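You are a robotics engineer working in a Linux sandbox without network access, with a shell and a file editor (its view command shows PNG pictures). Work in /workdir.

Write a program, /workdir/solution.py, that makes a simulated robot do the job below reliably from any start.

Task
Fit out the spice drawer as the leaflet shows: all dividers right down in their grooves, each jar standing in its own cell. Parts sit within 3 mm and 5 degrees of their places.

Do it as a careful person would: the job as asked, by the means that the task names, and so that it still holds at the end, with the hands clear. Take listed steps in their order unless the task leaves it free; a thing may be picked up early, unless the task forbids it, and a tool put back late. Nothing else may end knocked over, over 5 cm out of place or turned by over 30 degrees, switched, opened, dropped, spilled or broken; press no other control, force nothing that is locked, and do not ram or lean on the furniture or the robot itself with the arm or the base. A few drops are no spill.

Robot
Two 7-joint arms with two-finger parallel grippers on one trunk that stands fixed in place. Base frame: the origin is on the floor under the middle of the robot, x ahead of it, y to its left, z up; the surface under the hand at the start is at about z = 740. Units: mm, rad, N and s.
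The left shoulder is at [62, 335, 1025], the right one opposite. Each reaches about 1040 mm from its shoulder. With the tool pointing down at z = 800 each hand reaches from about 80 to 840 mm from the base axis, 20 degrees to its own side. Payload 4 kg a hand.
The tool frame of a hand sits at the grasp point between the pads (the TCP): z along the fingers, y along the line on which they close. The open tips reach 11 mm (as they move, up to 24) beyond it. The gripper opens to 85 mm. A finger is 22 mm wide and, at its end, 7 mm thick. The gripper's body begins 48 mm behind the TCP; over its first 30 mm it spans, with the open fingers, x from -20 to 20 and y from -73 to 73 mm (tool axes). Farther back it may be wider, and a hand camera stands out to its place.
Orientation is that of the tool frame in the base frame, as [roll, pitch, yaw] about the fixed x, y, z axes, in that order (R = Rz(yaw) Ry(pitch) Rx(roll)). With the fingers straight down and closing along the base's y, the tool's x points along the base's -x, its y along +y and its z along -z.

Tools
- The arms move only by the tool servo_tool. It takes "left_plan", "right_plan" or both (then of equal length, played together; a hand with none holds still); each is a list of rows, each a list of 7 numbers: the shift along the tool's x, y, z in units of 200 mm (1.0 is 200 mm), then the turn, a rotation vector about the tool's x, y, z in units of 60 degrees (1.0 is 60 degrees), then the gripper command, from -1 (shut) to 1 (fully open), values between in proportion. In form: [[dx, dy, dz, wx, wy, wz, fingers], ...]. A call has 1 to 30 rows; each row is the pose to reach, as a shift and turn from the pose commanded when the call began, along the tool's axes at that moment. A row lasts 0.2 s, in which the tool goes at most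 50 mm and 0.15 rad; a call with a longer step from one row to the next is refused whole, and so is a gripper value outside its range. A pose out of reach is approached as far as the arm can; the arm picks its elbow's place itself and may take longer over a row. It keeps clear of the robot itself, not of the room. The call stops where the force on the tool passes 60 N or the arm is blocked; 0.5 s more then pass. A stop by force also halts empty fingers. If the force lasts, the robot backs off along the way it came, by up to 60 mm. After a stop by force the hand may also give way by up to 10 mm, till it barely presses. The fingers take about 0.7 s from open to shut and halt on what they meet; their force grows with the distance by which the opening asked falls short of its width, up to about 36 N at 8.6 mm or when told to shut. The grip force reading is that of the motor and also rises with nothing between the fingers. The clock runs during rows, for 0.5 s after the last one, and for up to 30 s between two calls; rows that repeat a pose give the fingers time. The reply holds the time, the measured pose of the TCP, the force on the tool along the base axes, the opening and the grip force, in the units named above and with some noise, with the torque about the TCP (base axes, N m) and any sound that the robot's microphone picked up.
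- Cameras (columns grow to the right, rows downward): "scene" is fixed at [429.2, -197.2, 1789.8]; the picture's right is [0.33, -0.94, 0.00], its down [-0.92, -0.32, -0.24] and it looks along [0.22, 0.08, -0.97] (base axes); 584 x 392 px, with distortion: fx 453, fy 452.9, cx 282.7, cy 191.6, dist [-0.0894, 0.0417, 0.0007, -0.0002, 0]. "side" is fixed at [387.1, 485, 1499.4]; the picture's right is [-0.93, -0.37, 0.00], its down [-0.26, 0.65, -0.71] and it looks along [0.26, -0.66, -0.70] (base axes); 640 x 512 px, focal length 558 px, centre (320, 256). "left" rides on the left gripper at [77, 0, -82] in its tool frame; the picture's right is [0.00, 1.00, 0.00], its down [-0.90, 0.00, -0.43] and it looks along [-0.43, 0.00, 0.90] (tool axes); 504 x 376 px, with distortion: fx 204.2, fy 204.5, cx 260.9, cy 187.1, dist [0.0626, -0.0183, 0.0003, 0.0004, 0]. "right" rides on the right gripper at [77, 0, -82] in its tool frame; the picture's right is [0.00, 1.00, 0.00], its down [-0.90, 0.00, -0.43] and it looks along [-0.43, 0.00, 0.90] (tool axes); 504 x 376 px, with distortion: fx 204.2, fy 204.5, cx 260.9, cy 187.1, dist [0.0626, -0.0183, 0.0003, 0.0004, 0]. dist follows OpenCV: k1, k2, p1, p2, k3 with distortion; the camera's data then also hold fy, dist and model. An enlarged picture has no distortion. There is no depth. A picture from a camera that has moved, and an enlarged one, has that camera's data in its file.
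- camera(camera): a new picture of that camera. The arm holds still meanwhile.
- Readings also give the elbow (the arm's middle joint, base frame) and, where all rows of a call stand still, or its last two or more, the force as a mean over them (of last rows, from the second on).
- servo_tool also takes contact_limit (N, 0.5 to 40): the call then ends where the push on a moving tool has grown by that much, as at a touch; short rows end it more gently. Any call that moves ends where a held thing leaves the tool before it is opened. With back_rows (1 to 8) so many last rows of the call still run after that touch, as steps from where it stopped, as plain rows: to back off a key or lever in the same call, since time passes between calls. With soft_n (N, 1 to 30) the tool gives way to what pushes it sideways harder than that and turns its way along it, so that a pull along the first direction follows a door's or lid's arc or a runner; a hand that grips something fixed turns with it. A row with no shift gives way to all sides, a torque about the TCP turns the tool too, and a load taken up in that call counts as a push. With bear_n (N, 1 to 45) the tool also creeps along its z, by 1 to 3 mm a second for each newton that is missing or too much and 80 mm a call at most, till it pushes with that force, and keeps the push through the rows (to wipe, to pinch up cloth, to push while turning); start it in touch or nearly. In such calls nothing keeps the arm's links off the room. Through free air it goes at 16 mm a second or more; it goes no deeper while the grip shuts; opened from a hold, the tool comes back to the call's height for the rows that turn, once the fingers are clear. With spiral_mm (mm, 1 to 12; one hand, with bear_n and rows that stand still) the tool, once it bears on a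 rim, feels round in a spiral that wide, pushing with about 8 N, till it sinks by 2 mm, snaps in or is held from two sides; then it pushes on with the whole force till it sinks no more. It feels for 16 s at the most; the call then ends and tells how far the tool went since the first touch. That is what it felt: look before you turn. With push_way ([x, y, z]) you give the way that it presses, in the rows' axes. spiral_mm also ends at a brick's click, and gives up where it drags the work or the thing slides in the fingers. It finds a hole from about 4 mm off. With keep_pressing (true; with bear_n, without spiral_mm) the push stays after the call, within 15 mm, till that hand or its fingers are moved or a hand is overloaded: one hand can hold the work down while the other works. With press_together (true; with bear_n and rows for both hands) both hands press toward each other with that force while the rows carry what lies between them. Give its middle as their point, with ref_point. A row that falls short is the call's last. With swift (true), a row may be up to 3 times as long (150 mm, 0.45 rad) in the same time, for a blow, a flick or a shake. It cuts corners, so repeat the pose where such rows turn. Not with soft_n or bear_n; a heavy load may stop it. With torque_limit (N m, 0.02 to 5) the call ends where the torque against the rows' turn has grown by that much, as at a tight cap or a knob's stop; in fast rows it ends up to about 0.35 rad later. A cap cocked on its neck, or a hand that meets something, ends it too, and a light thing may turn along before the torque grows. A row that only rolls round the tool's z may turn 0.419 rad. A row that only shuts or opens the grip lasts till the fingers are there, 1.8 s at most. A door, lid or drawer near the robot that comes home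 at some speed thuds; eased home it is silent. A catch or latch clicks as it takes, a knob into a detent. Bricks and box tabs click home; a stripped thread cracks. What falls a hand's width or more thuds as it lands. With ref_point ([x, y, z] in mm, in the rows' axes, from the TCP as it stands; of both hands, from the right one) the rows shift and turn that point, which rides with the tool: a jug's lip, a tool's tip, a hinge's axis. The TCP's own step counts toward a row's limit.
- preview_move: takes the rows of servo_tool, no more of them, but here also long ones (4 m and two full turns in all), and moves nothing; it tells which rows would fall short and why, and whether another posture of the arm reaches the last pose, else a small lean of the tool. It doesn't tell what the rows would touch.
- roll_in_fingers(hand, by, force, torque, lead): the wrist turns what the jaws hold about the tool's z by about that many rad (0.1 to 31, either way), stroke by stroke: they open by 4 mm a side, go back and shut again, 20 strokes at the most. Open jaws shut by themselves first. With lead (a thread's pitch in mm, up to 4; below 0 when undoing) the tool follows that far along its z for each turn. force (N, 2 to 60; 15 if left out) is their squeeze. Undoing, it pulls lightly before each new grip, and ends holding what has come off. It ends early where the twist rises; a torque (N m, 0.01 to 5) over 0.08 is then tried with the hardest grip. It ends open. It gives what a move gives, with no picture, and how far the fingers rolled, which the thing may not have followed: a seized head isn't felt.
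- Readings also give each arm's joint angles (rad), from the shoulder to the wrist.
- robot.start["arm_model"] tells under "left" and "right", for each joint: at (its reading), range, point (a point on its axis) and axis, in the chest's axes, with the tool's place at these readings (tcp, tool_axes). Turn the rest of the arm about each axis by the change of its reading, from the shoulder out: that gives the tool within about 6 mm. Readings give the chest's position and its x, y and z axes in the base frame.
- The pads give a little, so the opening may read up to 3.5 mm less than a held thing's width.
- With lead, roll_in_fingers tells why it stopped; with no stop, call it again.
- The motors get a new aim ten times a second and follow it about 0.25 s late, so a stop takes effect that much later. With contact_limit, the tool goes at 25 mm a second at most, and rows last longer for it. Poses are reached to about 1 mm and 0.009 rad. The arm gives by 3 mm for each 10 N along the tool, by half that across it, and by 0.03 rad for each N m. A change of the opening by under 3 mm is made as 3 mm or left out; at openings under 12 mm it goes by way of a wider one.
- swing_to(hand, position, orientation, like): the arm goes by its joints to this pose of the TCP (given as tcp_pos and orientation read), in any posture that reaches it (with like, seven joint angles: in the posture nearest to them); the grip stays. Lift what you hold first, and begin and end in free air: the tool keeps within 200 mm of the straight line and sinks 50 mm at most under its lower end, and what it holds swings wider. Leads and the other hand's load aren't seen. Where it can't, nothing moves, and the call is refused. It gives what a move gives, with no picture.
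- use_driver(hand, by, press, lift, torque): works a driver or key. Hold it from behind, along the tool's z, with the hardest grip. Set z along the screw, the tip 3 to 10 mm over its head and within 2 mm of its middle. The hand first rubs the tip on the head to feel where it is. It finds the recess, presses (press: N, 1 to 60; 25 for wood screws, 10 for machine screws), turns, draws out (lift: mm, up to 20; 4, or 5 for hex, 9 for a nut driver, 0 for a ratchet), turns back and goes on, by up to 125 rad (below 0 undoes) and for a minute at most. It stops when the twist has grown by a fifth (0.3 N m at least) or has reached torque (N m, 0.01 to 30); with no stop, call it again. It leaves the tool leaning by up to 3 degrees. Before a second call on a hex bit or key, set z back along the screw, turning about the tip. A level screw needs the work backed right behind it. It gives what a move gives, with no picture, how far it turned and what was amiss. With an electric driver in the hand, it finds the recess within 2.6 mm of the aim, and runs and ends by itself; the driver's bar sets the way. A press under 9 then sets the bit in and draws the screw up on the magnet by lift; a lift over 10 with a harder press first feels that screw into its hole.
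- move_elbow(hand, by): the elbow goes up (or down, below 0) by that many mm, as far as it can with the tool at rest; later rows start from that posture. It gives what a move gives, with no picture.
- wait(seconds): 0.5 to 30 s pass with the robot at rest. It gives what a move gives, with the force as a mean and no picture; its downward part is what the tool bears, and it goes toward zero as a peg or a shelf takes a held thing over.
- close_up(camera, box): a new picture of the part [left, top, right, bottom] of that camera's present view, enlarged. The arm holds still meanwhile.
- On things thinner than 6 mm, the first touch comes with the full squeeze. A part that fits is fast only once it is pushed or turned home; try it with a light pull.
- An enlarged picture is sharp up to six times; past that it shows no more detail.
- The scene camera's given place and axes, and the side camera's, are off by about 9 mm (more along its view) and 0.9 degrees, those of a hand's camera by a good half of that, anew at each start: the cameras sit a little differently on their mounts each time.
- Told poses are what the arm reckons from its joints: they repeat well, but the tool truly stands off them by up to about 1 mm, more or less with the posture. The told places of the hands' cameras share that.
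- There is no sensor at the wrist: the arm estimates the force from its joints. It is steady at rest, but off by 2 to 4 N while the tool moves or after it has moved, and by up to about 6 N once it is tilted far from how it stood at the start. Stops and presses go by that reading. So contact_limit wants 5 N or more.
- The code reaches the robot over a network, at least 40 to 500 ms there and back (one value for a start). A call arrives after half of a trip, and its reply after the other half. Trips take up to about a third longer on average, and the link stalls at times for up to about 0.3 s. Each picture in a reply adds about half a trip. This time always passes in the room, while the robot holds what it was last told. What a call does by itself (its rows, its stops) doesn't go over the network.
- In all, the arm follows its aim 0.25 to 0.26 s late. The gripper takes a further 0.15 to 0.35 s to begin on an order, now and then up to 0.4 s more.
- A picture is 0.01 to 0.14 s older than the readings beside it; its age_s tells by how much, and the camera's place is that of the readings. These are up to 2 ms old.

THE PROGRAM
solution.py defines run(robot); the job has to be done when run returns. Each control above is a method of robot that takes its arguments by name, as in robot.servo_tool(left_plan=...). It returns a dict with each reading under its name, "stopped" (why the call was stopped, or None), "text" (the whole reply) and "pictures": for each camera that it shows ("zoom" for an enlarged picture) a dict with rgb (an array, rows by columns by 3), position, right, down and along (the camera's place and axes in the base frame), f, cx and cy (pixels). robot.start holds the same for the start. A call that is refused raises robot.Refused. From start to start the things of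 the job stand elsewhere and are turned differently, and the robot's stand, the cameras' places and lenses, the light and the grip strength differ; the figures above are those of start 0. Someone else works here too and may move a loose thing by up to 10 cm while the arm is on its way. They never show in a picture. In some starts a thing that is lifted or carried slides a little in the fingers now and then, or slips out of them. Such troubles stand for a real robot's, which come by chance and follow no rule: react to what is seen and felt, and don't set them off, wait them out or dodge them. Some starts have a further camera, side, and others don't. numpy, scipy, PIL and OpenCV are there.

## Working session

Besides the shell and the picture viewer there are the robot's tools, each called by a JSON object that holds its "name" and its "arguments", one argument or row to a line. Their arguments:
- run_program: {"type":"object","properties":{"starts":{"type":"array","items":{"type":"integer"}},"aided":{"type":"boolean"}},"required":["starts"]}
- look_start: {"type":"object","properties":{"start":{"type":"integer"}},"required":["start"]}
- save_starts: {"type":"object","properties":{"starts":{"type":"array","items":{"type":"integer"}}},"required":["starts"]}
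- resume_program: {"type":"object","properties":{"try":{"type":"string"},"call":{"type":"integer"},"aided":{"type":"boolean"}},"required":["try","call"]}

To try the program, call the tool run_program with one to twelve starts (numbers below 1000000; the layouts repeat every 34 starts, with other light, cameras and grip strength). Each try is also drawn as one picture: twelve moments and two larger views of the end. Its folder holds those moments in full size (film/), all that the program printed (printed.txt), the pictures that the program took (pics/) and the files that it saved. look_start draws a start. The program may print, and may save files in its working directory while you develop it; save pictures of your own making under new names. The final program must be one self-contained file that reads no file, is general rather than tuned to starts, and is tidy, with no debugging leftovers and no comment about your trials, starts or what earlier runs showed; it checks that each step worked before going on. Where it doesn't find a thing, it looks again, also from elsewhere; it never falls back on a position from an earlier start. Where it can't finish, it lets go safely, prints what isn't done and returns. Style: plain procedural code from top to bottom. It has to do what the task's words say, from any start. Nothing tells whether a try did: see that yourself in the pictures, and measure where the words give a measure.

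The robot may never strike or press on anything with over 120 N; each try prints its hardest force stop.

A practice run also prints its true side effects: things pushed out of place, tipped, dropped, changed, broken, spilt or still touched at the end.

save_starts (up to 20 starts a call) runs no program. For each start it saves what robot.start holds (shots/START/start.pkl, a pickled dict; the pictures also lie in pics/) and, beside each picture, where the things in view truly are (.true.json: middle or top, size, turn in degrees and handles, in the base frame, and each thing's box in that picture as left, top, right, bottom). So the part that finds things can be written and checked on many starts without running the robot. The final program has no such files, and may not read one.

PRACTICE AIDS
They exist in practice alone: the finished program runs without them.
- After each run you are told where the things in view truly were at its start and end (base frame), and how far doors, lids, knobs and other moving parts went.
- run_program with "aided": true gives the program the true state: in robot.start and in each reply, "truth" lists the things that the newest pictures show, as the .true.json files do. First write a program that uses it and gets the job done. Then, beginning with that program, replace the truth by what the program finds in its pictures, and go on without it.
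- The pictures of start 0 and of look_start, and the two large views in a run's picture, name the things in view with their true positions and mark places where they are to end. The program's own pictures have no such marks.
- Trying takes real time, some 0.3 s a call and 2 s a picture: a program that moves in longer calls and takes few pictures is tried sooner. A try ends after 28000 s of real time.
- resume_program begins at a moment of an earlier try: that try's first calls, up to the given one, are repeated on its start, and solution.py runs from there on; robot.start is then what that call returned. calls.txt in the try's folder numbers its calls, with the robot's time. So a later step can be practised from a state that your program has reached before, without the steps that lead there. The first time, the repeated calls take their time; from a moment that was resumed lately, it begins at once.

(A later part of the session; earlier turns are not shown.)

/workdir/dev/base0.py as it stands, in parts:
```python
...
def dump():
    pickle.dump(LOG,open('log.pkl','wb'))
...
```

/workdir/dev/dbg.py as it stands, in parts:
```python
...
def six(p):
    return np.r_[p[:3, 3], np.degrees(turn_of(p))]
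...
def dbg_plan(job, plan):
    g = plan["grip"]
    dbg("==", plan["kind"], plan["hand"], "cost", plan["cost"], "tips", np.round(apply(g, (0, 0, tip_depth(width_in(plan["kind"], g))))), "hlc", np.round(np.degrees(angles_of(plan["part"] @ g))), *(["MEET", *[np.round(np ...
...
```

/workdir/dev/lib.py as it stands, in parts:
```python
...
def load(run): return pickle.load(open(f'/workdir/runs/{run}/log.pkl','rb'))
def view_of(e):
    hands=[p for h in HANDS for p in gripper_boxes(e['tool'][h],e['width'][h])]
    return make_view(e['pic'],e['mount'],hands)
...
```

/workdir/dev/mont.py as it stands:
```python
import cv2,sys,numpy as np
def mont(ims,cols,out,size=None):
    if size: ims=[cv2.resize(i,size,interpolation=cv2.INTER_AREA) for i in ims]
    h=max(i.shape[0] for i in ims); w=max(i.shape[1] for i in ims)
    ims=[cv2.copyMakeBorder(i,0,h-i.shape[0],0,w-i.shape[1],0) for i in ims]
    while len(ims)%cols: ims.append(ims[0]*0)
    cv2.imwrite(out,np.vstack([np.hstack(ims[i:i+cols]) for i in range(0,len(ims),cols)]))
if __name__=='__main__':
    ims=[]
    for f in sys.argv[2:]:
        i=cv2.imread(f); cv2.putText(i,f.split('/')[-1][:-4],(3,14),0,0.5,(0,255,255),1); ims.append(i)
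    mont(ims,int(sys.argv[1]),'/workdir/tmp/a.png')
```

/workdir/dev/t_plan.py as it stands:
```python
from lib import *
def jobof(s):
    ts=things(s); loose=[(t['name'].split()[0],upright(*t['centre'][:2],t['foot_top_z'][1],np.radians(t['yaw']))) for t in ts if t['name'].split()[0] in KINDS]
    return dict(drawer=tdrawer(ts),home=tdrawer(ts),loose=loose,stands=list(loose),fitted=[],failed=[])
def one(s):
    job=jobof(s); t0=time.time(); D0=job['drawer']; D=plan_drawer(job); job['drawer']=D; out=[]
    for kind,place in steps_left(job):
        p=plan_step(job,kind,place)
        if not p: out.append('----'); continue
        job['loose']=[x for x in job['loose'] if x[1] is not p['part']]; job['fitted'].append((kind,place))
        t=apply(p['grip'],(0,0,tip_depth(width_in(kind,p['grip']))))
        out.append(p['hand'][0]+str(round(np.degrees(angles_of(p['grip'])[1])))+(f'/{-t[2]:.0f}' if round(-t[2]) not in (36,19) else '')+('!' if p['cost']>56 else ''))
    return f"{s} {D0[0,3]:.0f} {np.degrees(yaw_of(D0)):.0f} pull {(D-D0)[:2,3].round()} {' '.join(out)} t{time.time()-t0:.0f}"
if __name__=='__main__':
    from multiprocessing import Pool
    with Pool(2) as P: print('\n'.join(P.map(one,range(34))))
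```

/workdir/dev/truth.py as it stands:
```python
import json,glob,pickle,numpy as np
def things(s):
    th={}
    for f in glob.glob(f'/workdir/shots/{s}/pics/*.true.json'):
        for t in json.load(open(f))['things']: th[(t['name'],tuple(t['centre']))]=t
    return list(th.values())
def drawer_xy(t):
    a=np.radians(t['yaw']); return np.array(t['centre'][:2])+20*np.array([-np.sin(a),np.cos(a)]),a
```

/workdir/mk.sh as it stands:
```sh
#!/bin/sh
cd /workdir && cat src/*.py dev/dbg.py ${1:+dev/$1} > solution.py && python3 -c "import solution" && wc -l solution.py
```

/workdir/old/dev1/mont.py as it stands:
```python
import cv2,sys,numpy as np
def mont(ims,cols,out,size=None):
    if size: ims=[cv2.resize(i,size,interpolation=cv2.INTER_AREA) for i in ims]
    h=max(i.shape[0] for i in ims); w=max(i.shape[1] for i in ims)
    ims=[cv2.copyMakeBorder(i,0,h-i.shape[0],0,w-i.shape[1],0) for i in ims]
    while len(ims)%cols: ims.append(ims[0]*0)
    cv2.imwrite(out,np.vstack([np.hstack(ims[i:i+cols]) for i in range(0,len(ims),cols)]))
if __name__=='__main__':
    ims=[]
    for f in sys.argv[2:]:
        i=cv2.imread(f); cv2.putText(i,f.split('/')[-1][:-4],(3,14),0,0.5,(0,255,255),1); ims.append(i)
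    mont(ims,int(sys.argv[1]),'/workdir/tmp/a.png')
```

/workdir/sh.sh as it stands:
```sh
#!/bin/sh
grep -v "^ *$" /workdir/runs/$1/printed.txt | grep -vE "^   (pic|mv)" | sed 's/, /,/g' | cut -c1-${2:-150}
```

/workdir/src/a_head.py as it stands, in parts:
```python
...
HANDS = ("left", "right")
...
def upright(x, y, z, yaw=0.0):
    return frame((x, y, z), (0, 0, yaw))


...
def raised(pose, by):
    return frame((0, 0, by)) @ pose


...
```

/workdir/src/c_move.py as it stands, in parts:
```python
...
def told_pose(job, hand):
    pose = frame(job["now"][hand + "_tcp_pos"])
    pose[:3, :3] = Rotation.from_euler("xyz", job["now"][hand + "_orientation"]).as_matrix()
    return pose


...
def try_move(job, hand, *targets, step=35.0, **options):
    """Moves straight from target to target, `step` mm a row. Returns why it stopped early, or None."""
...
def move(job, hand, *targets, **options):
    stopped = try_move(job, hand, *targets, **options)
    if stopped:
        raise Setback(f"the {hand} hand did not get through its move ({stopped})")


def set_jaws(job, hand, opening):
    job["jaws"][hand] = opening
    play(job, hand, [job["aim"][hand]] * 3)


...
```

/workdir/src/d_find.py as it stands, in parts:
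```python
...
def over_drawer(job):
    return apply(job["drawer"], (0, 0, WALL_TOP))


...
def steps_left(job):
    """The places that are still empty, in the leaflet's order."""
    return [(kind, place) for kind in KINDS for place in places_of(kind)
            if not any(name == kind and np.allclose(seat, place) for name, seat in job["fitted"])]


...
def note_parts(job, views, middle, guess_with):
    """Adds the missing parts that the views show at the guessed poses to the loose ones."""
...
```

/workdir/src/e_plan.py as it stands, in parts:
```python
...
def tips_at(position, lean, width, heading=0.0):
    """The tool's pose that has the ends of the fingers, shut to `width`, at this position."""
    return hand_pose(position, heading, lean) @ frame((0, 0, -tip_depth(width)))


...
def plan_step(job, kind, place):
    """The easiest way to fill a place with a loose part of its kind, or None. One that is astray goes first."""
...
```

```bash
cd /workdir/dev && export OMP_NUM_THREADS=1 && time python3 t_plan.py; ls ../runs | tail -30
```

```text
0 609 -2 pull [0. 0.] l20/30 l20 l20 r15/30 r15/30 r15/30 r15/30 l20 l20 l20 l20 t2
1 724 -89 pull [-45.   0.] r20/30 l25/30 l25 r15/30 r15/30 r15/30 r15/30 l20 l25 l35/13 r20 t14
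2 690 -79 pull [0. 0.] l25/30 l20/30 l20 r15/30 r15/30 r15/30 r15/30 l20 l25 l30/13 l35/13 t3
3 690 174 pull [-30.   0.] l20/30 l20 l20 r25/24 r15/30 r15/30 r15/30 l30 l20 l20 l20 t6
4 688 96 pull [-15. -20.] l20/30 l30 r20 r15/30 r15/30 r15/30 r15/30 l30/13 l25/13 l20 l20 t9
5 558 -93 pull [0. 0.] l20/30 l20 l25 r15/30 r15/30 r15/30 r15/30 l20 l20 l20 l20 t2
6 715 -88 pull [-30.   0.] l25/30 l20 l20 r15/30 r15/30 r15/30 r15/30 l20 l20 l25 l30/13 t7
7 713 -91 pull [-45.   0.] r20/30 l20/30 l20 r15/30 r15/30 r15/30 r15/30 l20 l25 l30/13 l35/13 t12
8 713 -89 pull [-45.   0.] l25/30 l20 l20/24 r15/30 r15/30 r15/30 r15/30 l20 l20 l25 l30/13 t11
9 675 -90 pull [0. 0.] r20/30 l25/30 l20 r15/30 r15/30 r15/30 r15/30 l20 l25 l35/13 r20 t3
10 627 175 pull [0. 0.] l20/30 l20 l20 r15/30 r15/30 r15/30 r20/16 l30 l25 l20 l20 t2
11 608 2 pull [  0. -20.] l20/30 l20 l20/16 r15/30 r15/30 r15/30 r15/30 l20 l20 l20 l20 t6
12 772 -86 pull [-105.    0.] l25/30 l20 l20/30 r15/30 r15/30 r15/30 r15/30 l20 l20 l25 l35/13 t25
13 706 -9 pull [-15.   0.] l20/30 l20 l30/30 r15/30 r15/30 r15/30 r25/24 l20 l20 l20 l25/13 t4
14 737 -4 pull [-75. -20.] l20/30 l20/30 l20 r15/30 r15/30 r15/30 r20/24 l25/13 l20 l20 l20 t13
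15 720 -89 pull [-45.   0.] r20/30 l25/30 l20 r15/30 r15/30 r15/30 r15/30 l20 l25 l30 r20 t12
16 735 -89 pull [-45.   0.] r20/30 r20/30 l20 r15/30 r15/30 r15/30 r15/30 l25/13 l35/13 r25 r20 t17
17 711 -87 pull [-45.   0.] l25/30 l20 l20 r15/30 r15/30 r15/30 r15/30 l20 l20 l25 r20 t11
18 752 -89 pull [-75.   0.] l25/30 l20 l25 r15/30 r15/30 r15/30 r15/30 l20 l20 l25 l25 t17
19 660 -91 pull [0. 0.] l20/30 l20/30 l20 r15/30 r15/30 r15/30 r20/11 l20 l20 l20 l25 t3
20 659 -89 pull [0. 0.] r20/30 l25/30 l20 r15/30 r15/30 r15/30 r15/30 l20 l25 l30/13 r20 t3
21 591 85 pull [0. 0.] l20/30 l20 l20 r15/30 r15/30 r15/30 r15/30 l20 l20 l20 l20 t2
22 619 -91 pull [0. 0.] l25/30 l20 l20/11 r15/30 r15/30 r15/30 r15/30 l20 l20 l20 l25 t4
23 624 -167 pull [0. 0.] l25/30 l20 l20 r15/30 r15/30 r15/30 r15/30 l35 l30/13 l25 l20 t3
24 668 -89 pull [0. 0.] r20/30 l20/30 l10 r15/30 r15/30 r15/30 r15/30 l20 l20 l25 r20 t3
25 540 172 pull [0. 0.] l20/30 l20 l20 r15/30 r15/30 r15/30 r15/30 l25 l20 l20 l20 t2
26 755 -91 pull [-90.   0.] l25/30 l20 l20 r15/30 r15/30 r15/30 r15/30 l20 l20 l25 l30/13 t20
27 684 -91 pull [0. 0.] l25/30 l20 l20 r20/24 r15/30 r15/30 r15/30 l25 l20 l20 l25 t3
28 606 88 pull [0. 0.] l20/30 l20 l20 r15/30 r15/30 r15/30 r15/30 l20 l20 l20 l20 t2
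29 727 -87 pull [-45.   0.] l25/30 l20 l20 r15/30 r15/30 r15/30 r15/30 l20 l20 l25 l35/13 t11
30 604 -89 pull [0. 0.] l25/30 l20 l20 r15/30 r15/30 r15/30 r15/30 l20 l20 l25 l30/13 t2
31 665 -89 pull [0. 0.] r20/30 l20/30 l20 r15/30 r15/30 r15/30 r15/30 l20 l20 l25 r20 t3
32 623 -90 pull [0. 0.] l20/30 l20 l20 r15/30 r15/30 r15/30 r15/30 l25 l20 l20 l25 t2
33 690 -173 pull [-60.   0.] l20/30 l20 l20 r20/24 r15/30 r15/30 r15/30 l30 l25 l20 l20 t10
012_start7
012_start8
013_start12
013_start21
013_start22
013_start23
013_start24
013_start25
013_start26
013_start27
013_start28
013_start29
013_start3
013_start6
014_start30
014_start31
014_start32
014_start33
014_start34
014_start35
014_start36
014_start37
015_start30
015_start31
015_start32
015_start33
015_start34
015_start36
015_start38
015_start39
real	2m14.399s
user	4m8.617s
sys	0m0.068s
```

```bash
cd /workdir/dev && export OMP_NUM_THREADS=1 && cat > t_hand.py <<'EOF'
from lib import *
import os
def case(run):
    fn=f'/workdir/tmp/case_{run}.pkl'
    if os.path.exists(fn): return pickle.load(open(fn,'rb'))
    L=load(run)
    idx=[i for i,e in enumerate(L) if e['tag']=='drop' and e['camera']!='scene']
    e=L[idx[0]]
    job=dict(drawer=e['drawer'],fitted=e['fitted'],loose=e['loose'],truth=L[idx[0]-1]['truth'],failed=[])
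    ts=[t for t in job['truth'] if t['tilt']>3]; c=np.array(ts[0]['centre']) if ts else over_drawer(job)
    mids=[over_drawer(job)+(0,290,-40),over_drawer(job)+(0,-290,-40),over_drawer(job)]
    k=int(np.argmin([np.linalg.norm(m-c) for m in mids])); vs=[view_of(L[i]) for i in idx[3*k:3*k+3]]
    note_parts(job,vs,mids[k],fallen_guesses)
    pickle.dump(job,open(fn,'wb')); return job
if __name__=='__main__':
  for run in sys.argv[1:]:
    job=case(run); print('==',run, six(job['drawer']), six(job['loose'][-1][1]))
    t=time.time(); kind,place=steps_left(job)[0]
    p=plan_step(job,kind,place); print('t',round(time.time()-t))
    if p: dbg_plan(job,p); print(six(p['grip']), six(p['second']) if 'second' in p else '')
EOF
python3 t_hand.py 014_start37 015_start30 > ../tmp/h1.txt 2>&1 & python3 t_hand.py 015_start31 015_start39 > ../tmp/h2.txt 2>&1; wait; cat ../tmp/h1.txt ../tmp/h2.txt
```

```text
  found long [692.5, 7.2, 800.7, 89.6, -16.5, 5.9] 0.94 true [0.4, 0.8, -0.1] tilt 90
     not long [692.5, 7.2, 800.8, 89.3, -16.5, 5.8] 0.93 true [0.4, 0.7, -0.1] tilt 90
     not long [692.5, 7.2, 800.8, 89.3, -16.5, 5.8] 0.93 true [0.4, 0.7, -0.1] tilt 90
== 014_start37 [680.03   9.92 751.5    0.     0.   173.85] [692.54   7.18 800.65  89.58 -16.55   5.87]
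t 7
== long left cost 121.84 tips [-0.0, -20.0, -28.0] hlc [-7.0, 14.0, 1.0] MEET [680.0, 10.0, 948.0, 14.0, -14.0, -45.0] [633.0, -13.0, 972.0, -0.0, -0.0, 43.0]
[ -0.    -0.18 -28.    90.    -0.    -0.  ] [-55.75   0.   -13.18 177.27  -0.    31.26]
  found short [608.2, -90.4, 827.9, -89.7, -0.9, -2.7] 0.87 true [0.4, -0.2, 0.4] tilt 90
     not short [608.2, -90.4, 828.5, -88.5, -1.0, -2.7] 0.86 true [0.4, -0.2, 0.4] tilt 90
     not short [608.0, -61.9, 816.2, 72.7, -0.4, 1.9] 0.84 true [-6.6, -21.9, 24.2] tilt 0
== 015_start30 [ 605.18 -146.4   753.8     0.      0.    -88.35] [608.15 -90.37 827.93 -89.72  -0.92  -2.72]
t 4
== short right cost 132.93 tips [27.0, 11.0, -28.0] hlc [-1.0, 2.0, 0.0] MEET [631.0, -158.0, 936.0, -10.0, -11.0, 46.0] [582.0, -127.0, 956.0, 0.0, 0.0, -43.0]
[ 27.    -8.82 -28.   -90.    -0.    -0.  ] [-29.27   0.    -6.54 178.46  -0.    23.49]
  found mustard [604.5, 185.1, 775.7, -117.8, 19.7, 117.1] 0.93 true [0.1, 0.1, 1.1] tilt 90
     not mustard [604.4, 185.0, 775.9, -117.7, 19.0, 117.1] 0.92 true [0.1, 0.1, 1.1] tilt 90
     not mustard [604.3, 185.0, 776.2, -117.5, 19.1, 117.4] 0.92 true [0.2, 0.1, 1.0] tilt 90
== 015_start31 [665.44 -91.81 752.81   0.     0.   -88.66] [ 604.47  185.1   775.75 -117.78   19.68  117.06]
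t 3
== mustard left cost 127.61 tips [14.0, -0.0, -64.0] hlc [-19.0, 0.0, -0.0] MEET [665.0, -72.0, 933.0, 90.0, -40.0, 0.0] [663.0, -126.0, 971.0, -46.0, -17.0, 34.0]
[ -7.98  -0.   -64.     0.    90.     0.  ] [  -2.87   -2.87    1.65 -157.19  -65.11  -27.72]
  found long [502.1, -16.2, 799.7, 89.2, -51.5, -65.2] 0.98 true [-0.3, 0.6, -1.3] tilt 95
     not long [502.1, -16.2, 799.7, 89.2, -51.4, -65.2] 0.98 true [-0.3, 0.6, -1.3] tilt 95
     not long [502.1, -16.1, 799.5, 89.5, -51.8, -65.0] 0.98 true [-0.3, 0.6, -1.3] tilt 95
== 015_start39 [556.74 -31.29 751.69  -0.    -0.   -92.97] [502.11 -16.21 799.68  89.25 -51.5  -65.17]
t 8
== long right cost 124.38 tips [-0.0, -20.0, -28.0] hlc [107.0, 14.0, -5.0] MEET [557.0, -31.0, 948.0, -14.0, -14.0, 45.0] [509.0, -9.0, 972.0, -0.0, -0.0, -43.0]
[  -0.     -0.18  -28.     -0.   -127.28  127.28] [  55.75   -0.    -13.18   -0.   -160.     -0.  ]
```

{"name": "run_program", "arguments": {
  "starts": [37,39,30,31],
  "aided": true
}}

```text
start 37: the program ran to its end; ended at 910 s after 434 calls; force stops 0; side effects: none; picture: runs/016_start37/film.png
truly, at the start (base frame, mm): spice drawer middle [692.0, 30.0, 800.0], turned 174.0 degrees; long divider middle [743.0, 234.0, 782.0], turned -2.0 degrees; long divider middle [744.0, 277.0, 782.0], turned -2.0 degrees; long divider middle [746.0, 320.0, 782.0], turned -2.0 degrees; short divider middle [729.0, -165.0, 782.0], turned -2.0 degrees; short divider middle [727.0, -208.0, 782.0], turned -2.0 degrees; short divider middle [726.0, -251.0, 782.0], turned -2.0 degrees; short divider middle [724.0, -294.0, 782.0], turned -2.0 degrees; chili jar middle [862.0, 382.0, 799.0], turned -112.0 degrees; mustard jar middle [786.0, 385.0,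 799.0], turned -100.0 degrees; parsley jar middle [710.0, 388.0, 799.0], turned -88.0 degrees; pepper jar middle [634.0, 390.0, 799.0], turned -76.0 degrees
truly, at the end (base frame, mm): spice drawer middle [688.0, 29.0, 800.0], turned 173.0 degrees; long divider middle [685.0, 10.0, 794.0], turned -7.0 degrees; long divider middle [679.0, -44.0, 794.0], turned -7.0 degrees; long divider middle [692.0, 64.0, 794.0], turned -7.0 degrees; short divider middle [605.0, 19.0, 794.0], turned 83.0 degrees; short divider middle [659.0, 13.0, 794.0], turned 83.0 degrees; short divider middle [712.0, 7.0, 794.0], turned 83.0 degrees; short divider middle [766.0, 0.0, 794.0], turned 83.0 degrees; chili jar middle [783.0, -84.0, 811.0], turned -165.0 degrees; mustard jar middle [728.0, -77.0, 811.0], turned -136.0 degrees; parsley jar middle [677.0, -70.0, 811.0], turned 64.0 degrees; pepper jar middle [622.0, -65.0, 811.0], turned -115.0 degrees

start 39: the program ran to its end; ended at 628 s after 343 calls; force stops 0; side effects: none; picture: runs/016_start39/film.png
truly, at the start (base frame, mm): spice drawer middle [538.0, -30.0, 800.0], turned -93.0 degrees; long divider middle [582.0, 171.0, 782.0], turned 3.0 degrees; long divider middle [580.0, 214.0, 782.0], turned 3.0 degrees; long divider middle [577.0, 257.0, 782.0], turned 3.0 degrees; short divider middle [605.0, -229.0, 782.0], turned 3.0 degrees; short divider middle [608.0, -272.0, 782.0], turned 3.0 degrees; short divider middle [610.0, -314.0, 782.0], turned 3.0 degrees; short divider middle [613.0, -357.0, 782.0], turned 3.0 degrees; chili jar middle [687.0, 329.0, 799.0], turned -107.0 degrees; mustard jar middle [611.0, 325.0, 799.0], turned -95.0 degrees; parsley jar middle [535.0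, 320.0, 799.0], turned -83.0 degrees; pepper jar middle [464.0, 296.0, 799.0], turned 138.0 degrees; spice drawer kit board middle [594.0, -29.0, 754.0], turned -87.0 degrees
truly, at the end (base frame, mm): spice drawer middle [538.0, -30.0, 800.0], turned -93.0 degrees; long divider middle [558.0, -30.0, 794.0], turned -93.0 degrees; long divider middle [612.0, -33.0, 794.0], turned -93.0 degrees; long divider middle [504.0, -28.0, 794.0], turned -93.0 degrees; short divider middle [554.0, -111.0, 794.0], turned -3.0 degrees; short divider middle [559.0, -3.0, 794.0], turned -3.0 degrees; short divider middle [561.0, 51.0, 794.0], turned -3.0 degrees; short divider middle [556.0, -57.0, 794.0], turned -3.0 degrees; chili jar middle [645.0, 72.0, 811.0], turned -62.0 degrees; mustard jar middle [642.0, 20.0, 811.0], turned -164.0 degrees; parsley jar middle [640.0, -35.0, 811.0], turned -148.0 degrees; pepper jar middle [637.0, -90.0, 811.0], turned 77.0 degrees

start 30: the program ran to its end; ended at 601 s after 352 calls; force stops 0; side effects: none; picture: runs/016_start30/film.png
truly, at the start (base frame, mm): spice drawer middle [584.0, -147.0, 800.0], turned -89.0 degrees; long divider middle [574.0, 53.0, 782.0], turned 1.0 degrees; long divider middle [573.0, 96.0, 782.0], turned 1.0 degrees; long divider middle [572.0, 139.0, 782.0], turned 1.0 degrees; short divider middle [584.0, -347.0, 782.0], turned 1.0 degrees; short divider middle [585.0, -390.0, 782.0], turned 1.0 degrees; short divider middle [586.0, -433.0, 782.0], turned 1.0 degrees; short divider middle [587.0, -476.0, 782.0], turned 1.0 degrees; chili jar middle [667.0, 219.0, 799.0], turned -179.0 degrees; mustard jar middle [598.0, 192.0, 799.0], turned 27.0 degrees; parsley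 jar middle [532.0, 204.0, 799.0], turned -85.0 degrees; pepper jar middle [456.0, 202.0, 799.0], turned -73.0 degrees; spice drawer kit board middle [579.0, -147.0, 754.0], turned -89.0 degrees
truly, at the end (base frame, mm): spice drawer middle [584.0, -146.0, 800.0], turned -89.0 degrees; long divider middle [658.0, -145.0, 794.0], turned -89.0 degrees; long divider middle [604.0, -146.0, 794.0], turned -89.0 degrees; long divider middle [550.0, -147.0, 794.0], turned -89.0 degrees; short divider middle [602.0, -65.0, 794.0], turned 1.0 degrees; short divider middle [603.0, -119.0, 794.0], turned 1.0 degrees; short divider middle [604.0, -173.0, 794.0], turned 1.0 degrees; short divider middle [606.0, -227.0, 794.0], turned 1.0 degrees; chili jar middle [683.0, -36.0, 811.0], turned 132.0 degrees; mustard jar middle [684.0, -89.0, 811.0], turned -29.0 degrees; parsley jar middle [686.0, -143.0, 811.0], turned -134.0 degrees; pepper jar middle [687.0, -199.0, 811.0], turned -128.0 degrees

start 31: the program ran to its end; ended at 2255 s after 766 calls; force stops 0; side effects: spice pepper on the floor; picture: runs/016_start31/film.png
truly, at the start (base frame, mm): spice drawer middle [645.0, -93.0, 800.0], turned -89.0 degrees; long divider middle [635.0, 107.0, 782.0], turned 1.0 degrees; long divider middle [634.0, 150.0, 782.0], turned 1.0 degrees; long divider middle [633.0, 193.0, 782.0], turned 1.0 degrees; short divider middle [644.0, -293.0, 782.0], turned 1.0 degrees; short divider middle [645.0, -336.0, 782.0], turned 1.0 degrees; short divider middle [646.0, -379.0, 782.0], turned 1.0 degrees; short divider middle [647.0, -422.0, 782.0], turned 1.0 degrees; chili jar middle [745.0, 262.0, 799.0], turned -109.0 degrees; mustard jar middle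 [678.0, 252.0, 799.0], turned -73.0 degrees; parsley jar middle [593.0, 258.0, 799.0], turned -85.0 degrees; pepper jar middle [518.0, 257.0, 799.0], turned -73.0 degrees; spice drawer kit board middle [640.0, -93.0, 754.0], turned -89.0 degrees
truly, at the end (base frame, mm): spice drawer middle [645.0, -92.0, 800.0], turned -89.0 degrees; long divider middle [719.0, -91.0, 794.0], turned 91.0 degrees; long divider middle [665.0, -92.0, 794.0], turned -89.0 degrees; long divider middle [611.0, -93.0, 794.0], turned -89.0 degrees; short divider middle [665.0, -118.0, 794.0], turned 1.0 degrees; short divider middle [662.0, -11.0, 794.0], turned 1.0 degrees; short divider middle [664.0, -65.0, 794.0], turned 1.0 degrees; short divider middle [667.0, -172.0, 794.0], turned 1.0 degrees; chili jar middle [743.0, 19.0, 811.0], turned -168.0 degrees; mustard jar middle [745.0, -35.0, 811.0], turned -121.0 degrees; parsley jar middle [747.0, -90.0, 811.0], turned -132.0 degrees; pepper jar middle [-13.0, 294.0, 22.0], turned -148.0 degrees
```

```bash
cd /workdir && for s in 37 39 30 31; do echo "=== $s"; ./sh.sh 016_start$s 170 | grep -E "^(==|TROUBLE|Setback|SEATED|   !|END|Not|The|missing)" ; done
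```

```text
=== 37
missing []
   !CHANGED spice drawer [668.0,31.0,800.0] yaw 173.0 tilt 0 [754.0,846.0] from [692.0,30.0,800.0]
== long left cost 30.22 tips [5.0,0.0,-30.0] hlc [-2.0,20.0,-0.0]
   !INHAND long divider [-1.7,0.4,5.1] tilt 0
   !INHAND long divider [-1.5,-0.4,4.6] tilt 0
   !INHAND long divider [-1.6,0.6,4.6] tilt 0
   !INHAND long divider [-1.6,0.6,4.6] tilt 0
SEATED long 204.5 true [-0.5,-0.6,2.5] tilt 0
== long left cost 23.8 tips [7.0,0.0,-36.0] hlc [-2.0,20.0,-0.0]
SEATED long 245.3 true [-0.3,-0.8,2.5] tilt 0
== long left cost 31.33 tips [-47.0,0.0,-36.0] hlc [-2.0,20.0,-0.0]
SEATED long 287.3 true [0.9,-1.1,2.5] tilt 0
== short right cost 42.87 tips [-21.0,0.0,-24.0] hlc [-2.0,25.0,0.0]
SEATED short 342.1 true [0.1,-1.1,0.4] tilt 0
== short right cost 38.92 tips [-23.0,0.0,-30.0] hlc [-2.0,15.0,-0.0]
   !INHAND short divider [-1.9,-0.0,-21.5] tilt 0
   !INHAND short divider [-1.8,-0.3,-21.4] tilt 0
   !INHAND short divider [-1.8,-0.3,-21.4] tilt 0
   !INHAND short divider [-1.9,0.7,-21.4] tilt 0
SEATED short 386.6 true [-0.5,-1.0,0.4] tilt 0
== short right cost 37.87 tips [31.0,0.0,-30.0] hlc [-2.0,15.0,0.0]
SEATED short 430.1 true [-0.1,-1.4,0.1] tilt 0
== short right cost 37.28 tips [31.0,0.0,-30.0] hlc [-2.0,15.0,-0.0]
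SEATED short 473.7 true [-0.5,-0.9,0.3] tilt 0
== chili left cost 38.52 tips [5.0,0.0,-19.0] hlc [1.0,28.0,0.0]
   !INHAND chili jar [0.2,-0.5,3.6] tilt 0
SEATED chili 524.5 true [1.0,0.7,2.5] tilt 0
== mustard left cost 32.76 tips [3.0,0.0,-19.0] hlc [-0.0,19.0,-0.0]
   !INHAND mustard jar [0.3,0.3,3.7] tilt 2
   !INHAND mustard jar [0.3,0.3,3.7] tilt 2
   !INHAND mustard jar [0.3,0.3,3.7] tilt 2
   !INHAND mustard jar [-0.3,0.4,3.9] tilt 1
SEATED mustard 572.4 true [2.6,0.0,2.5] tilt 0
== parsley left cost 30.3 tips [3.0,0.0,-19.0] hlc [3.0,20.0,-0.0]
   !CHANGED parsley jar [691.0,369.0,776.0] yaw -173.0 tilt 90 [747.0,805.0] from [710.0,388.0,799.0]
Setback: the left hand did not get through its move (stopped in row 8 (left hand): the held thing left the tool; the commanded pose is now the measured one).
TROUBLE 593.1 held parsley
missing []
== parsley left cost 123.83 tips [14.0,-0.0,-64.0] hlc [97.0,1.0,2.0] MEET [660.0,29.0,933.0,-66.0,37.0,-5.0] [680.0,-23.0,968.0,-23.0,-26.0,34.0]
   !INHAND parsley jar [24.6,0.0,-4.2] tilt 90
   !INHAND parsley jar [25.7,0.1,-4.1] tilt 65
   !INHAND parsley jar [25.2,0.0,-4.7] tilt 55
   !INHAND parsley jar [25.2,-0.0,-4.5] tilt 55
   !INHAND parsley jar [25.0,0.1,-4.5] tilt 55
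   !INHAND parsley jar [25.8,0.2,-5.1] tilt 55
   !INHAND parsley jar [25.8,0.2,-5.1] tilt 55
SEATED parsley 784.6 true [1.0,-1.4,0.0] tilt 0
== pepper left cost 27.8 tips [3.0,0.0,-19.0] hlc [-1.0,20.0,-0.0]
   !INHAND pepper jar [-0.4,1.2,3.9] tilt 0
   !INHAND pepper jar [-0.4,1.2,3.9] tilt 0
   !INHAND pepper jar [0.5,0.7,3.4] tilt 0
   !INHAND pepper jar [0.5,0.7,3.4] tilt 0
SEATED pepper 866.4 true [0.9,-1.1,2.5] tilt 0
   !CHANGED spice drawer [688.0,29.0,800.0] yaw 173.0 tilt 0 [754.0,846.0] from [692.0,30.0,800.0]
   !CHANGED long divider [685.0,10.0,794.0] yaw -7.0 tilt 0 [766.0,822.0] from [666.0,11.0,794.0]
   !CHANGED long divider [679.0,-44.0,794.0] yaw -7.0 tilt 0 [766.0,822.0] from [660.0,-43.0,794.0]
   !CHANGED long divider [692.0,64.0,794.0] yaw -7.0 tilt 0 [766.0,822.0] from [672.0,65.0,794.0]
   !CHANGED short divider [605.0,19.0,794.0] yaw 83.0 tilt 0 [766.0,822.0] from [586.0,21.0,794.0]
   !CHANGED short divider [659.0,13.0,794.0] yaw 83.0 tilt 0 [766.0,822.0] from [639.0,13.0,794.0]
   !CHANGED short divider [712.0,7.0,794.0] yaw 83.0 tilt 0 [766.0,822.0] from [693.0,8.0,794.0]
   !CHANGED short divider [766.0,0.0,794.0] yaw 83.0 tilt 0 [766.0,822.0] from [746.0,1.0,794.0]
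   !CHANGED chili jar [783.0,-84.0,811.0] yaw -165.0 tilt 0 [766.0,856.0] from [764.0,-83.0,811.0]
   !CHANGED mustard jar [728.0,-77.0,811.0] yaw -136.0 tilt 0 [766.0,856.0] from [710.0,-77.0,811.0]
   !CHANGED parsley jar [677.0,-70.0,811.0] yaw 64.0 tilt 0 [766.0,856.0] from [657.0,-69.0,811.0]
   !CHANGED pepper jar [622.0,-65.0,811.0] yaw -115.0 tilt 0 [766.0,856.0] from [604.0,-64.0,811.0]
The drawer is fitted out.
END 910.3
=== 39
missing []
== long left cost 28.71 tips [5.0,0.0,-30.0] hlc [3.0,20.0,-0.0]
   !INHAND long divider [0.4,0.3,-4.8] tilt 0
   !INHAND long divider [0.4,0.3,-4.8] tilt 0
   !INHAND long divider [0.4,0.3,-4.8] tilt 0
SEATED long 197.3 true [-0.5,1.3,2.5] tilt 0
== long left cost 22.49 tips [7.0,0.0,-36.0] hlc [3.0,20.0,-1.0]
   !INHAND long divider [3.0,0.0,-24.6] tilt 0
   !INHAND long divider [1.7,0.8,-24.7] tilt 1
   !INHAND long divider [1.7,0.8,-24.7] tilt 1
   !INHAND long divider [1.7,0.8,-24.7] tilt 1
SEATED long 240.0 true [-0.2,0.9,2.5] tilt 0
== long left cost 36.22 tips [35.0,0.0,-36.0] hlc [3.0,25.0,-0.0]
SEATED long 282.3 true [-0.5,-0.2,2.3] tilt 0
== short right cost 32.69 tips [31.0,0.0,-30.0] hlc [3.0,15.0,-0.0]
SEATED short 331.9 true [-1.2,0.8,0.3] tilt 0
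== short right cost 31.98 tips [31.0,0.0,-30.0] hlc [3.0,15.0,0.0]
SEATED short 368.7 true [-1.3,1.7,0.2] tilt 0
== short right cost 31.35 tips [31.0,0.0,-30.0] hlc [3.0,15.0,0.0]
SEATED short 406.6 true [-1.0,0.9,0.3] tilt 0
== short right cost 30.9 tips [31.0,0.0,-30.0] hlc [3.0,15.0,-0.0]
SEATED short 446.2 true [-0.5,0.6,0.2] tilt 0
== chili left cost 23.79 tips [3.0,0.0,-19.0] hlc [-0.0,19.0,0.0]
SEATED chili 493.5 true [0.9,1.4,2.2] tilt 0
== mustard left cost 28.07 tips [3.0,0.0,-19.0] hlc [3.0,20.0,0.0]
SEATED mustard 533.4 true [-0.9,1.2,2.5] tilt 0
== parsley left cost 27.05 tips [3.0,0.0,-19.0] hlc [3.0,19.0,-0.0]
SEATED parsley 573.3 true [0.2,2.1,2.4] tilt 0
== pepper left cost 26.04 tips [3.0,0.0,-19.0] hlc [-2.0,20.0,-0.0]
SEATED pepper 614.6 true [1.2,2.1,2.5] tilt 0
The drawer is fitted out.
END 628.3
=== 30
missing []
== long left cost 34.17 tips [7.0,0.0,-30.0] hlc [2.0,25.0,-1.0]
   !INHAND long divider [0.1,0.2,-6.1] tilt 0
   !INHAND long divider [0.1,0.2,-6.1] tilt 0
   !INHAND long divider [0.1,0.2,-5.1] tilt 0
SEATED long 189.4 true [-0.1,-0.3,2.2] tilt 0
== long left cost 30.35 tips [5.0,0.0,-30.0] hlc [1.0,20.0,-0.0]
SEATED long 229.3 true [-0.5,-0.3,2.1] tilt 0
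== long left cost 33.67 tips [-47.0,0.0,-36.0] hlc [2.0,20.0,-0.0]
SEATED long 268.7 true [-0.1,-0.0,2.0] tilt 0
== short right cost 31.45 tips [31.0,0.0,-30.0] hlc [2.0,15.0,0.0]
   !INHAND short divider [-0.0,0.4,-3.5] tilt 1
SEATED short 310.8 true [-0.3,0.9,0.4] tilt 0
== short right cost 31.13 tips [31.0,0.0,-30.0] hlc [2.0,15.0,-0.0]
SEATED short 345.1 true [-1.1,0.6,0.3] tilt 0
== short right cost 30.93 tips [31.0,0.0,-30.0] hlc [2.0,15.0,-0.0]
SEATED short 379.4 true [-1.6,0.1,0.2] tilt 0
== short right cost 30.87 tips [31.0,0.0,-30.0] hlc [2.0,15.0,-0.0]
SEATED short 414.8 true [-1.3,-0.1,0.2] tilt 0
== chili left cost 30.4 tips [3.0,-1.0,-19.0] hlc [-9.0,20.0,0.0]
   !INHAND chili jar [-0.9,-0.5,-1.7] tilt 3
   !INHAND chili jar [-1.6,0.2,-1.7] tilt 3
SEATED chili 459.8 true [0.2,0.9,2.0] tilt 0
== mustard left cost 29.92 tips [3.0,0.0,-19.0] hlc [-2.0,20.0,0.0]
SEATED mustard 498.1 true [-1.0,0.5,2.1] tilt 0
== parsley left cost 35.78 tips [4.0,-1.0,-19.0] hlc [-11.0,25.0,1.0]
SEATED parsley 538.6 true [-1.0,1.2,2.0] tilt 0
== pepper left cost 40.34 tips [4.0,0.0,-13.0] hlc [-3.0,30.0,-0.0]
   !INHAND pepper jar [0.7,-0.5,4.1] tilt 0
   !INHAND pepper jar [0.7,-0.5,4.1] tilt 0
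SEATED pepper 584.2 true [0.9,0.8,2.2] tilt 0
The drawer is fitted out.
END 600.8
=== 31
missing []
== long right cost 46.1 tips [5.0,0.0,-30.0] hlc [1.0,20.0,0.0]
   !CHANGED long divider [716.0,-70.0,803.0] yaw 80.0 tilt 93 [766.0,841.0] from [636.0,107.0,806.0]
Setback: the right hand did not get through its move (stopped in row 17 (right hand): the held thing left the tool; the commanded pose is now the measured one).
TROUBLE 149.7 held long
missing []
== long right cost 150.43 tips [-0.0,-3.0,-28.0] hlc [-100.0,-14.0,-2.0] MEET [665.0,-105.0,974.0,-21.0,-21.0,43.0] [624.0,-66.0,991.0,0.0,0.0,-43.0]
SEATED long 387.5 true [1.0,-0.4,1.1] tilt 0
== long left cost 31.39 tips [5.0,0.0,-30.0] hlc [2.0,20.0,-0.0]
   !INHAND long divider [1.1,-0.4,-24.3] tilt 0
   !INHAND long divider [1.7,-0.8,-23.8] tilt 0
   !INHAND long divider [1.7,-0.8,-23.8] tilt 0
   !INHAND long divider [1.7,-0.8,-23.8] tilt 0
SEATED long 432.9 true [0.8,-0.4,1.1] tilt 0
== long left cost 32.73 tips [-47.0,0.0,-36.0] hlc [2.0,20.0,-0.0]
SEATED long 476.4 true [0.1,-0.8,1.2] tilt 0
== short right cost 34.22 tips [31.0,0.0,-30.0] hlc [1.0,15.0,0.0]
Setback: the right hand did not get through its move (stopped in row 6 (right hand): the held thing left the tool; the commanded pose is now the measured one).
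TROUBLE 499.2 held short
missing []
== short right cost 34.18 tips [31.0,0.0,-30.0] hlc [1.0,15.0,-0.0]
SEATED short 638.6 true [-1.7,0.6,0.9] tilt 0
== short right cost 33.77 tips [-23.0,0.0,-30.0] hlc [1.0,15.0,0.0]
SEATED short 677.4 true [-1.8,1.1,1.1] tilt 0
== short right cost 33.34 tips [-23.0,0.0,-30.0] hlc [2.0,15.0,0.0]
SEATED short 713.3 true [-1.1,0.2,1.1] tilt 0
== short right cost 33.15 tips [-23.0,0.0,-30.0] hlc [1.0,15.0,-0.0]
   !CHANGED short divider [653.0,-361.0,782.0] yaw 1.0 tilt 0 [754.0,810.0] from [646.0,-379.0,782.0]
Setback: the right hand did not get through its move (stopped in row 8 (right hand): the held thing left the tool; the commanded pose is now the measured one).
TROUBLE 731.3 held short
missing []
== short right cost 33.15 tips [-23.0,0.0,-30.0] hlc [1.0,15.0,0.0]
SEATED short 861.1 true [-0.3,1.3,1.1] tilt 0
== chili left cost 32.51 tips [3.0,0.0,-19.0] hlc [1.0,19.0,0.0]
SEATED chili 911.1 true [0.2,-0.9,1.0] tilt 0
== mustard left cost 38.03 tips [3.0,0.0,-19.0] hlc [2.0,20.0,-0.0]
SEATED mustard 949.9 true [-0.1,-0.5,1.2] tilt 0
== parsley left cost 41.24 tips [4.0,0.0,-19.0] hlc [4.0,24.0,-0.0]
SEATED parsley 991.5 true [1.1,0.4,1.1] tilt 0
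== pepper right cost 45.93 tips [3.0,2.0,-19.0] hlc [33.0,20.0,-0.0]
   !CHANGED pepper jar [383.0,390.0,48.0] yaw 103.0 tilt 119 [1.0,95.0] from [518.0,257.0,799.0]
Setback: the right hand did not get through its move (stopped in row 5 (right hand): the held thing left the tool; the commanded pose is now the measured one).
TROUBLE 1016.9 held pepper
   !CHANGED pepper jar [246.0,451.0,22.0] yaw -149.0 tilt 90 [-3.0,47.0] from [383.0,390.0,48.0]
   !CHANGED pepper jar [28.0,318.0,22.0] yaw 31.0 tilt 90 [-9.0,53.0] from [246.0,451.0,22.0]
   !CHANGED pepper jar [-13.0,294.0,22.0] yaw -148.0 tilt 90 [-4.0,48.0] from [28.0,318.0,22.0]
missing ['pepper']
Setback: no pepper part can be taken to its place.
TROUBLE 1123.0 slide
missing ['pepper']
Setback: no pepper part can be taken to its place.
TROUBLE 1409.9 slide
missing ['pepper']
Setback: no pepper part can be taken to its place.
TROUBLE 1686.0 slide
missing ['pepper']
Setback: no pepper part can be taken to its place.
TROUBLE 1948.0 slide
missing ['pepper']
Setback: no pepper part can be taken to its place.
TROUBLE 2238.8 slide
Not done: pepper
END 2254.6
```

View /workdir/runs/016_start31/film.png

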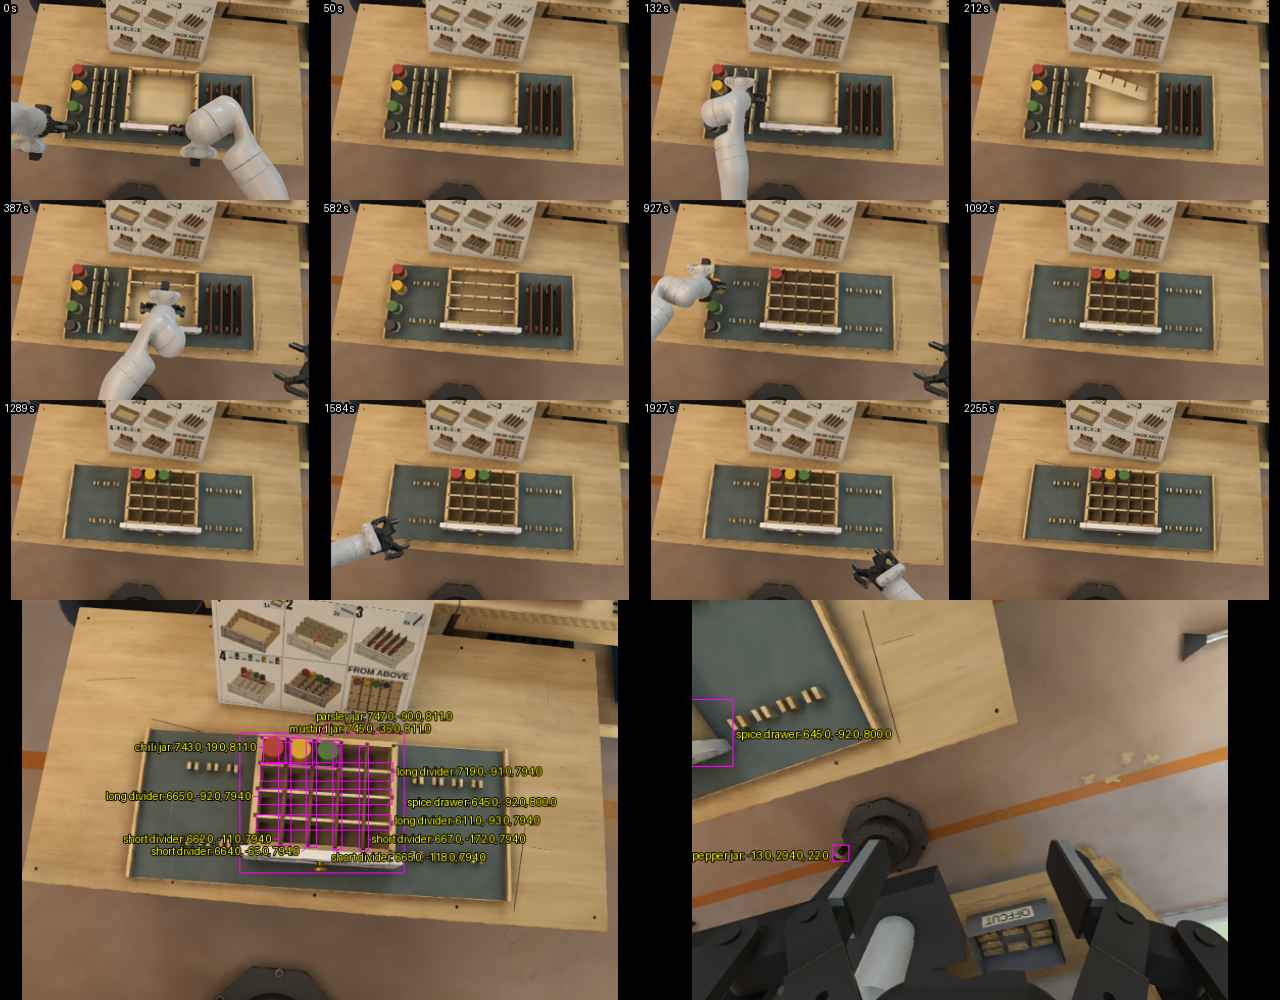

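```bash
cd /workdir && grep -n -A22 "== pepper" runs/016_start31/printed.txt | cut -c1-220 | sed 's/, /,/g'; grep -n -B1 -A3 " 10[01][0-9]\." runs/016_start31/calls.txt | cut -c1-200 | head -40
```

```text
745:== pepper right cost 45.93 tips [3.0,2.0,-19.0] hlc [33.0,20.0,-0.0]
746-   mv l 998.5 [397.1,620.4,1046.3] hlc [17,6,0] err [-2.9,0.4,-3.7] [-3,3,-4] F [-1.4,-0.9,0.2] w 85.1 q [-0.4,0.3,0.4,1.6,-0.2,1.2,0.6]   
747-   mv r 1004.5 [515.0,255.9,954.6] hlc [33,20,0] err [1.1,0.8,0.7] [3,1,4] F [0.5,1.0,0.1] w 85.1 q [0.8,0.9,-0.4,0.8,0.5,1.2,-0.6]   
748-   pic 156 right pick pepper
749-  close pepper [518.4,256.2,843.8,-0.3,0.2,2.8] 0.86 true [-0.3,1.0,0.2] tilt 0
750-   mv r 1006.7 [515.2,255.7,955.0] hlc [33,20,0] err [1.3,0.6,1.1] [5,3,4] F [0.4,1.2,0.4] w 55.1 q [0.8,0.9,-0.4,0.8,0.5,1.2,-0.6]   
751-   mv r 1008.6 [515.9,254.4,900.9] hlc [33,20,0] err [0.9,0.2,0.4] [1,0,3] F [-0.5,1.0,0.9] w 55.1 q [0.8,1.0,-0.4,0.9,0.5,1.0,-0.6]   
752-   pic 157 right pick pepper
753-  close pepper [518.6,256.4,844.4,-0.3,0.2,2.8] 0.96 true [-0.4,0.9,-0.4] tilt 0
754-   mv r 1011.9 [516.3,255.1,846.8] hlc [33,20,0] err [1.1,0.9,0.8] [1,1,2] F [-0.9,0.7,0.4] w 55.1 q [0.8,1.0,-0.3,0.9,0.5,0.9,-0.7] 10  
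755-   mv r 1013.8 [516.2,255.1,846.8] hlc [33,20,0] err [1.0,0.9,0.8] [1,1,2] F [-0.9,0.4,0.5] w 43.3 q [0.8,1.0,-0.3,0.9,0.5,0.9,-0.7]   
756-   mv r 1015.1 [516.3,255.3,872.1] hlc [33,20,0] err [1.1,1.1,1.1] [1,1,2] F [-0.6,1.1,-1.3] w 43.3 q [0.8,1.0,-0.4,0.9,0.5,1.0,-0.6]   
757-   mv r 1016.9 [535.9,220.7,971.6] hlc [35,20,0] err [-210.8,366.0,2.3] [-151,-6,430] F [-0.2,0.4,0.1] w 0.0 q [0.8,0.9,-0.4,0.8,0.5,1.2,-0.5]  stopped in row 5 (right hand): the held thing left the t
758-   !CHANGED pepper jar [383.0,390.0,48.0] yaw 103.0 tilt 119 [1.0,95.0] from [518.0,257.0,799.0]
759-Setback: the right hand did not get through its move (stopped in row 5 (right hand): the held thing left the tool; the commanded pose is now the measured one).
760-TROUBLE 1016.9 held pepper
761-   mv r 1017.9 [535.8,221.0,971.6] hlc [35,19,0] err [-0.1,0.3,-0.5] [-2,-2,1] F [-0.1,0.4,0.0] w 0.0 q [0.8,0.9,-0.4,0.8,0.5,1.2,-0.5]   {'heard': 'thud'}
762-   !CHANGED pepper jar [246.0,451.0,22.0] yaw -149.0 tilt 90 [-3.0,47.0] from [383.0,390.0,48.0]
763-   mv r 1019.6 [535.8,221.0,971.6] hlc [35,19,0] err [-0.1,0.3,-0.5] [-2,-2,1] F [-0.1,0.4,0.0] w 10.0 q [0.8,0.9,-0.4,0.8,0.5,1.2,-0.5]   
764-   !CHANGED pepper jar [28.0,318.0,22.0] yaw 31.0 tilt 90 [-9.0,53.0] from [246.0,451.0,22.0]
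765-   mv r 1021.1 [535.4,220.4,1026.6] hlc [35,19,0] err [-0.6,-0.1,-0.5] [0,-2,1] F [-0.2,1.4,0.4] w 10.0 q [0.8,0.9,-0.4,0.7,0.4,1.3,-0.4]   
766-   !CHANGED pepper jar [-13.0,294.0,22.0] yaw -148.0 tilt 90 [-4.0,48.0] from [28.0,318.0,22.0]
767-   mv r 1028.4 [420.9,-489.2,1046.5] hlc [-9,8,0] err [-0.4,-0.5,0.1] [2,0,2] F [0.0,2.7,-1.5] w 85.1 q [-0.4,0.1,0.0,1.7,-0.0,1.2,0.3]   
458-458 998.5 s servo_tool
459:459 1004.5 s servo_tool
460:460 1004.7 s camera
461:461 1006.7 s servo_tool
462:462 1008.6 s servo_tool
463:463 1008.8 s camera
464:464 1011.9 s servo_tool
465:465 1013.8 s servo_tool
466:466 1015.1 s servo_tool
467:467 1016.9 s servo_tool
468:468 1017.9 s servo_tool
469:469 1019.6 s servo_tool
470-470 1021.1 s servo_tool
471-471 1028.4 s servo_tool
472-472 1030.3 s servo_tool
```

```bash
cd /workdir && for r in runs/0{08,09,10,11,12,13,14,15,16}_*; do n=$(grep -c "left the tool" $r/printed.txt); m=$(grep "INHAND" $r/printed.txt | sed 's/, /,/g' | awk '{print $2,$4}' | python3 -c "
import sys,ast
o=[];last=None
for l in sys.stdin:
    k,v=l.split(); v=ast.literal_eval(v)
    if abs(v[2])>5.5 or abs(v[0])>5.5:
        if not(last and last[0]==k and abs(last[1]-v[2])<3): o.append(f'{k}:{v[0]:.0f},{v[2]:.0f}')
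        last=(k,v[2])
print(' '.join(o))"); echo "$r drops=$n $m"; done 2>/dev/null | grep -v "drops=0 $"; ls runs | wc -l
```

```text
runs/010_start10 drops=1 long:1,-7
runs/010_start2 drops=0 short:-5,7
runs/012_start15 drops=2 long:-0,-18
runs/014_start37 drops=2 
runs/015_start30 drops=2 short:4,-25
runs/015_start31 drops=2 short:3,-15
runs/015_start34 drops=0 long:-1,-6
runs/015_start38 drops=0 short:-3,-23 short:1,-6
runs/015_start39 drops=2 long:2,-24
runs/016_start30 drops=0 long:0,-6
runs/016_start31 drops=8 long:1,-24
runs/016_start37 drops=2 short:-2,-22 parsley:25,-4
runs/016_start39 drops=0 long:3,-25
58
```

```bash
cd /workdir && cat > dev/probe.py <<'EOF'

def run(robot):
    job = {"robot": robot, "now": robot.start, "jaws": {"left": 85, "right": 55}, "holder": None, "held": None}
    job["aim"] = {hand: told_pose(job, hand) for hand in HANDS}
    hand = "right"
    def tell():
        r = job["now"]
        print(r["time"], np.round(told_pose(job, hand)[:3, 3]), r[hand + "_gripper_width"], r[hand + "_grip_force"], r.get("heard"), r["stopped"], [(t["centre"], t["tilt"]) for t in r.get("truth", []) if "pepper" in t["name"]])
    globals()["dbg_move"] = lambda *a: tell()
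    part = upright(518.6, 256.4, 844.4)
    tool = part @ tips_at((SINK * np.tan(LEAN) / 2, 0, -SINK), LEAN, 44, 0) if False else upright(518.6, 256.4, 844.4, np.radians(33)) @ tips_at((SINK * np.tan(LEAN) / 2, 0, -SINK), LEAN, 44)
    move(job, hand, tool, step=10, contact_limit=10)
    set_jaws(job, hand, SHUT)
    for z in ZS:
        if try_move(job, hand, raised(tool, z), step=STEP): break
    for _ in range(3):
        job["now"] = robot.wait(seconds=0.5); tell()
    robot.camera(camera="scene")
    job["now"] = robot.wait(seconds=0.5); tell()
SINK, LEAN, SHUT, ZS, STEP = 19, np.radians(20), 0, (25, 35, 45, 55, 65, 75, 85, 95, 105, 115, 125), 12
EOF
./mk.sh probe.py
```

```text
1637 solution.py
```

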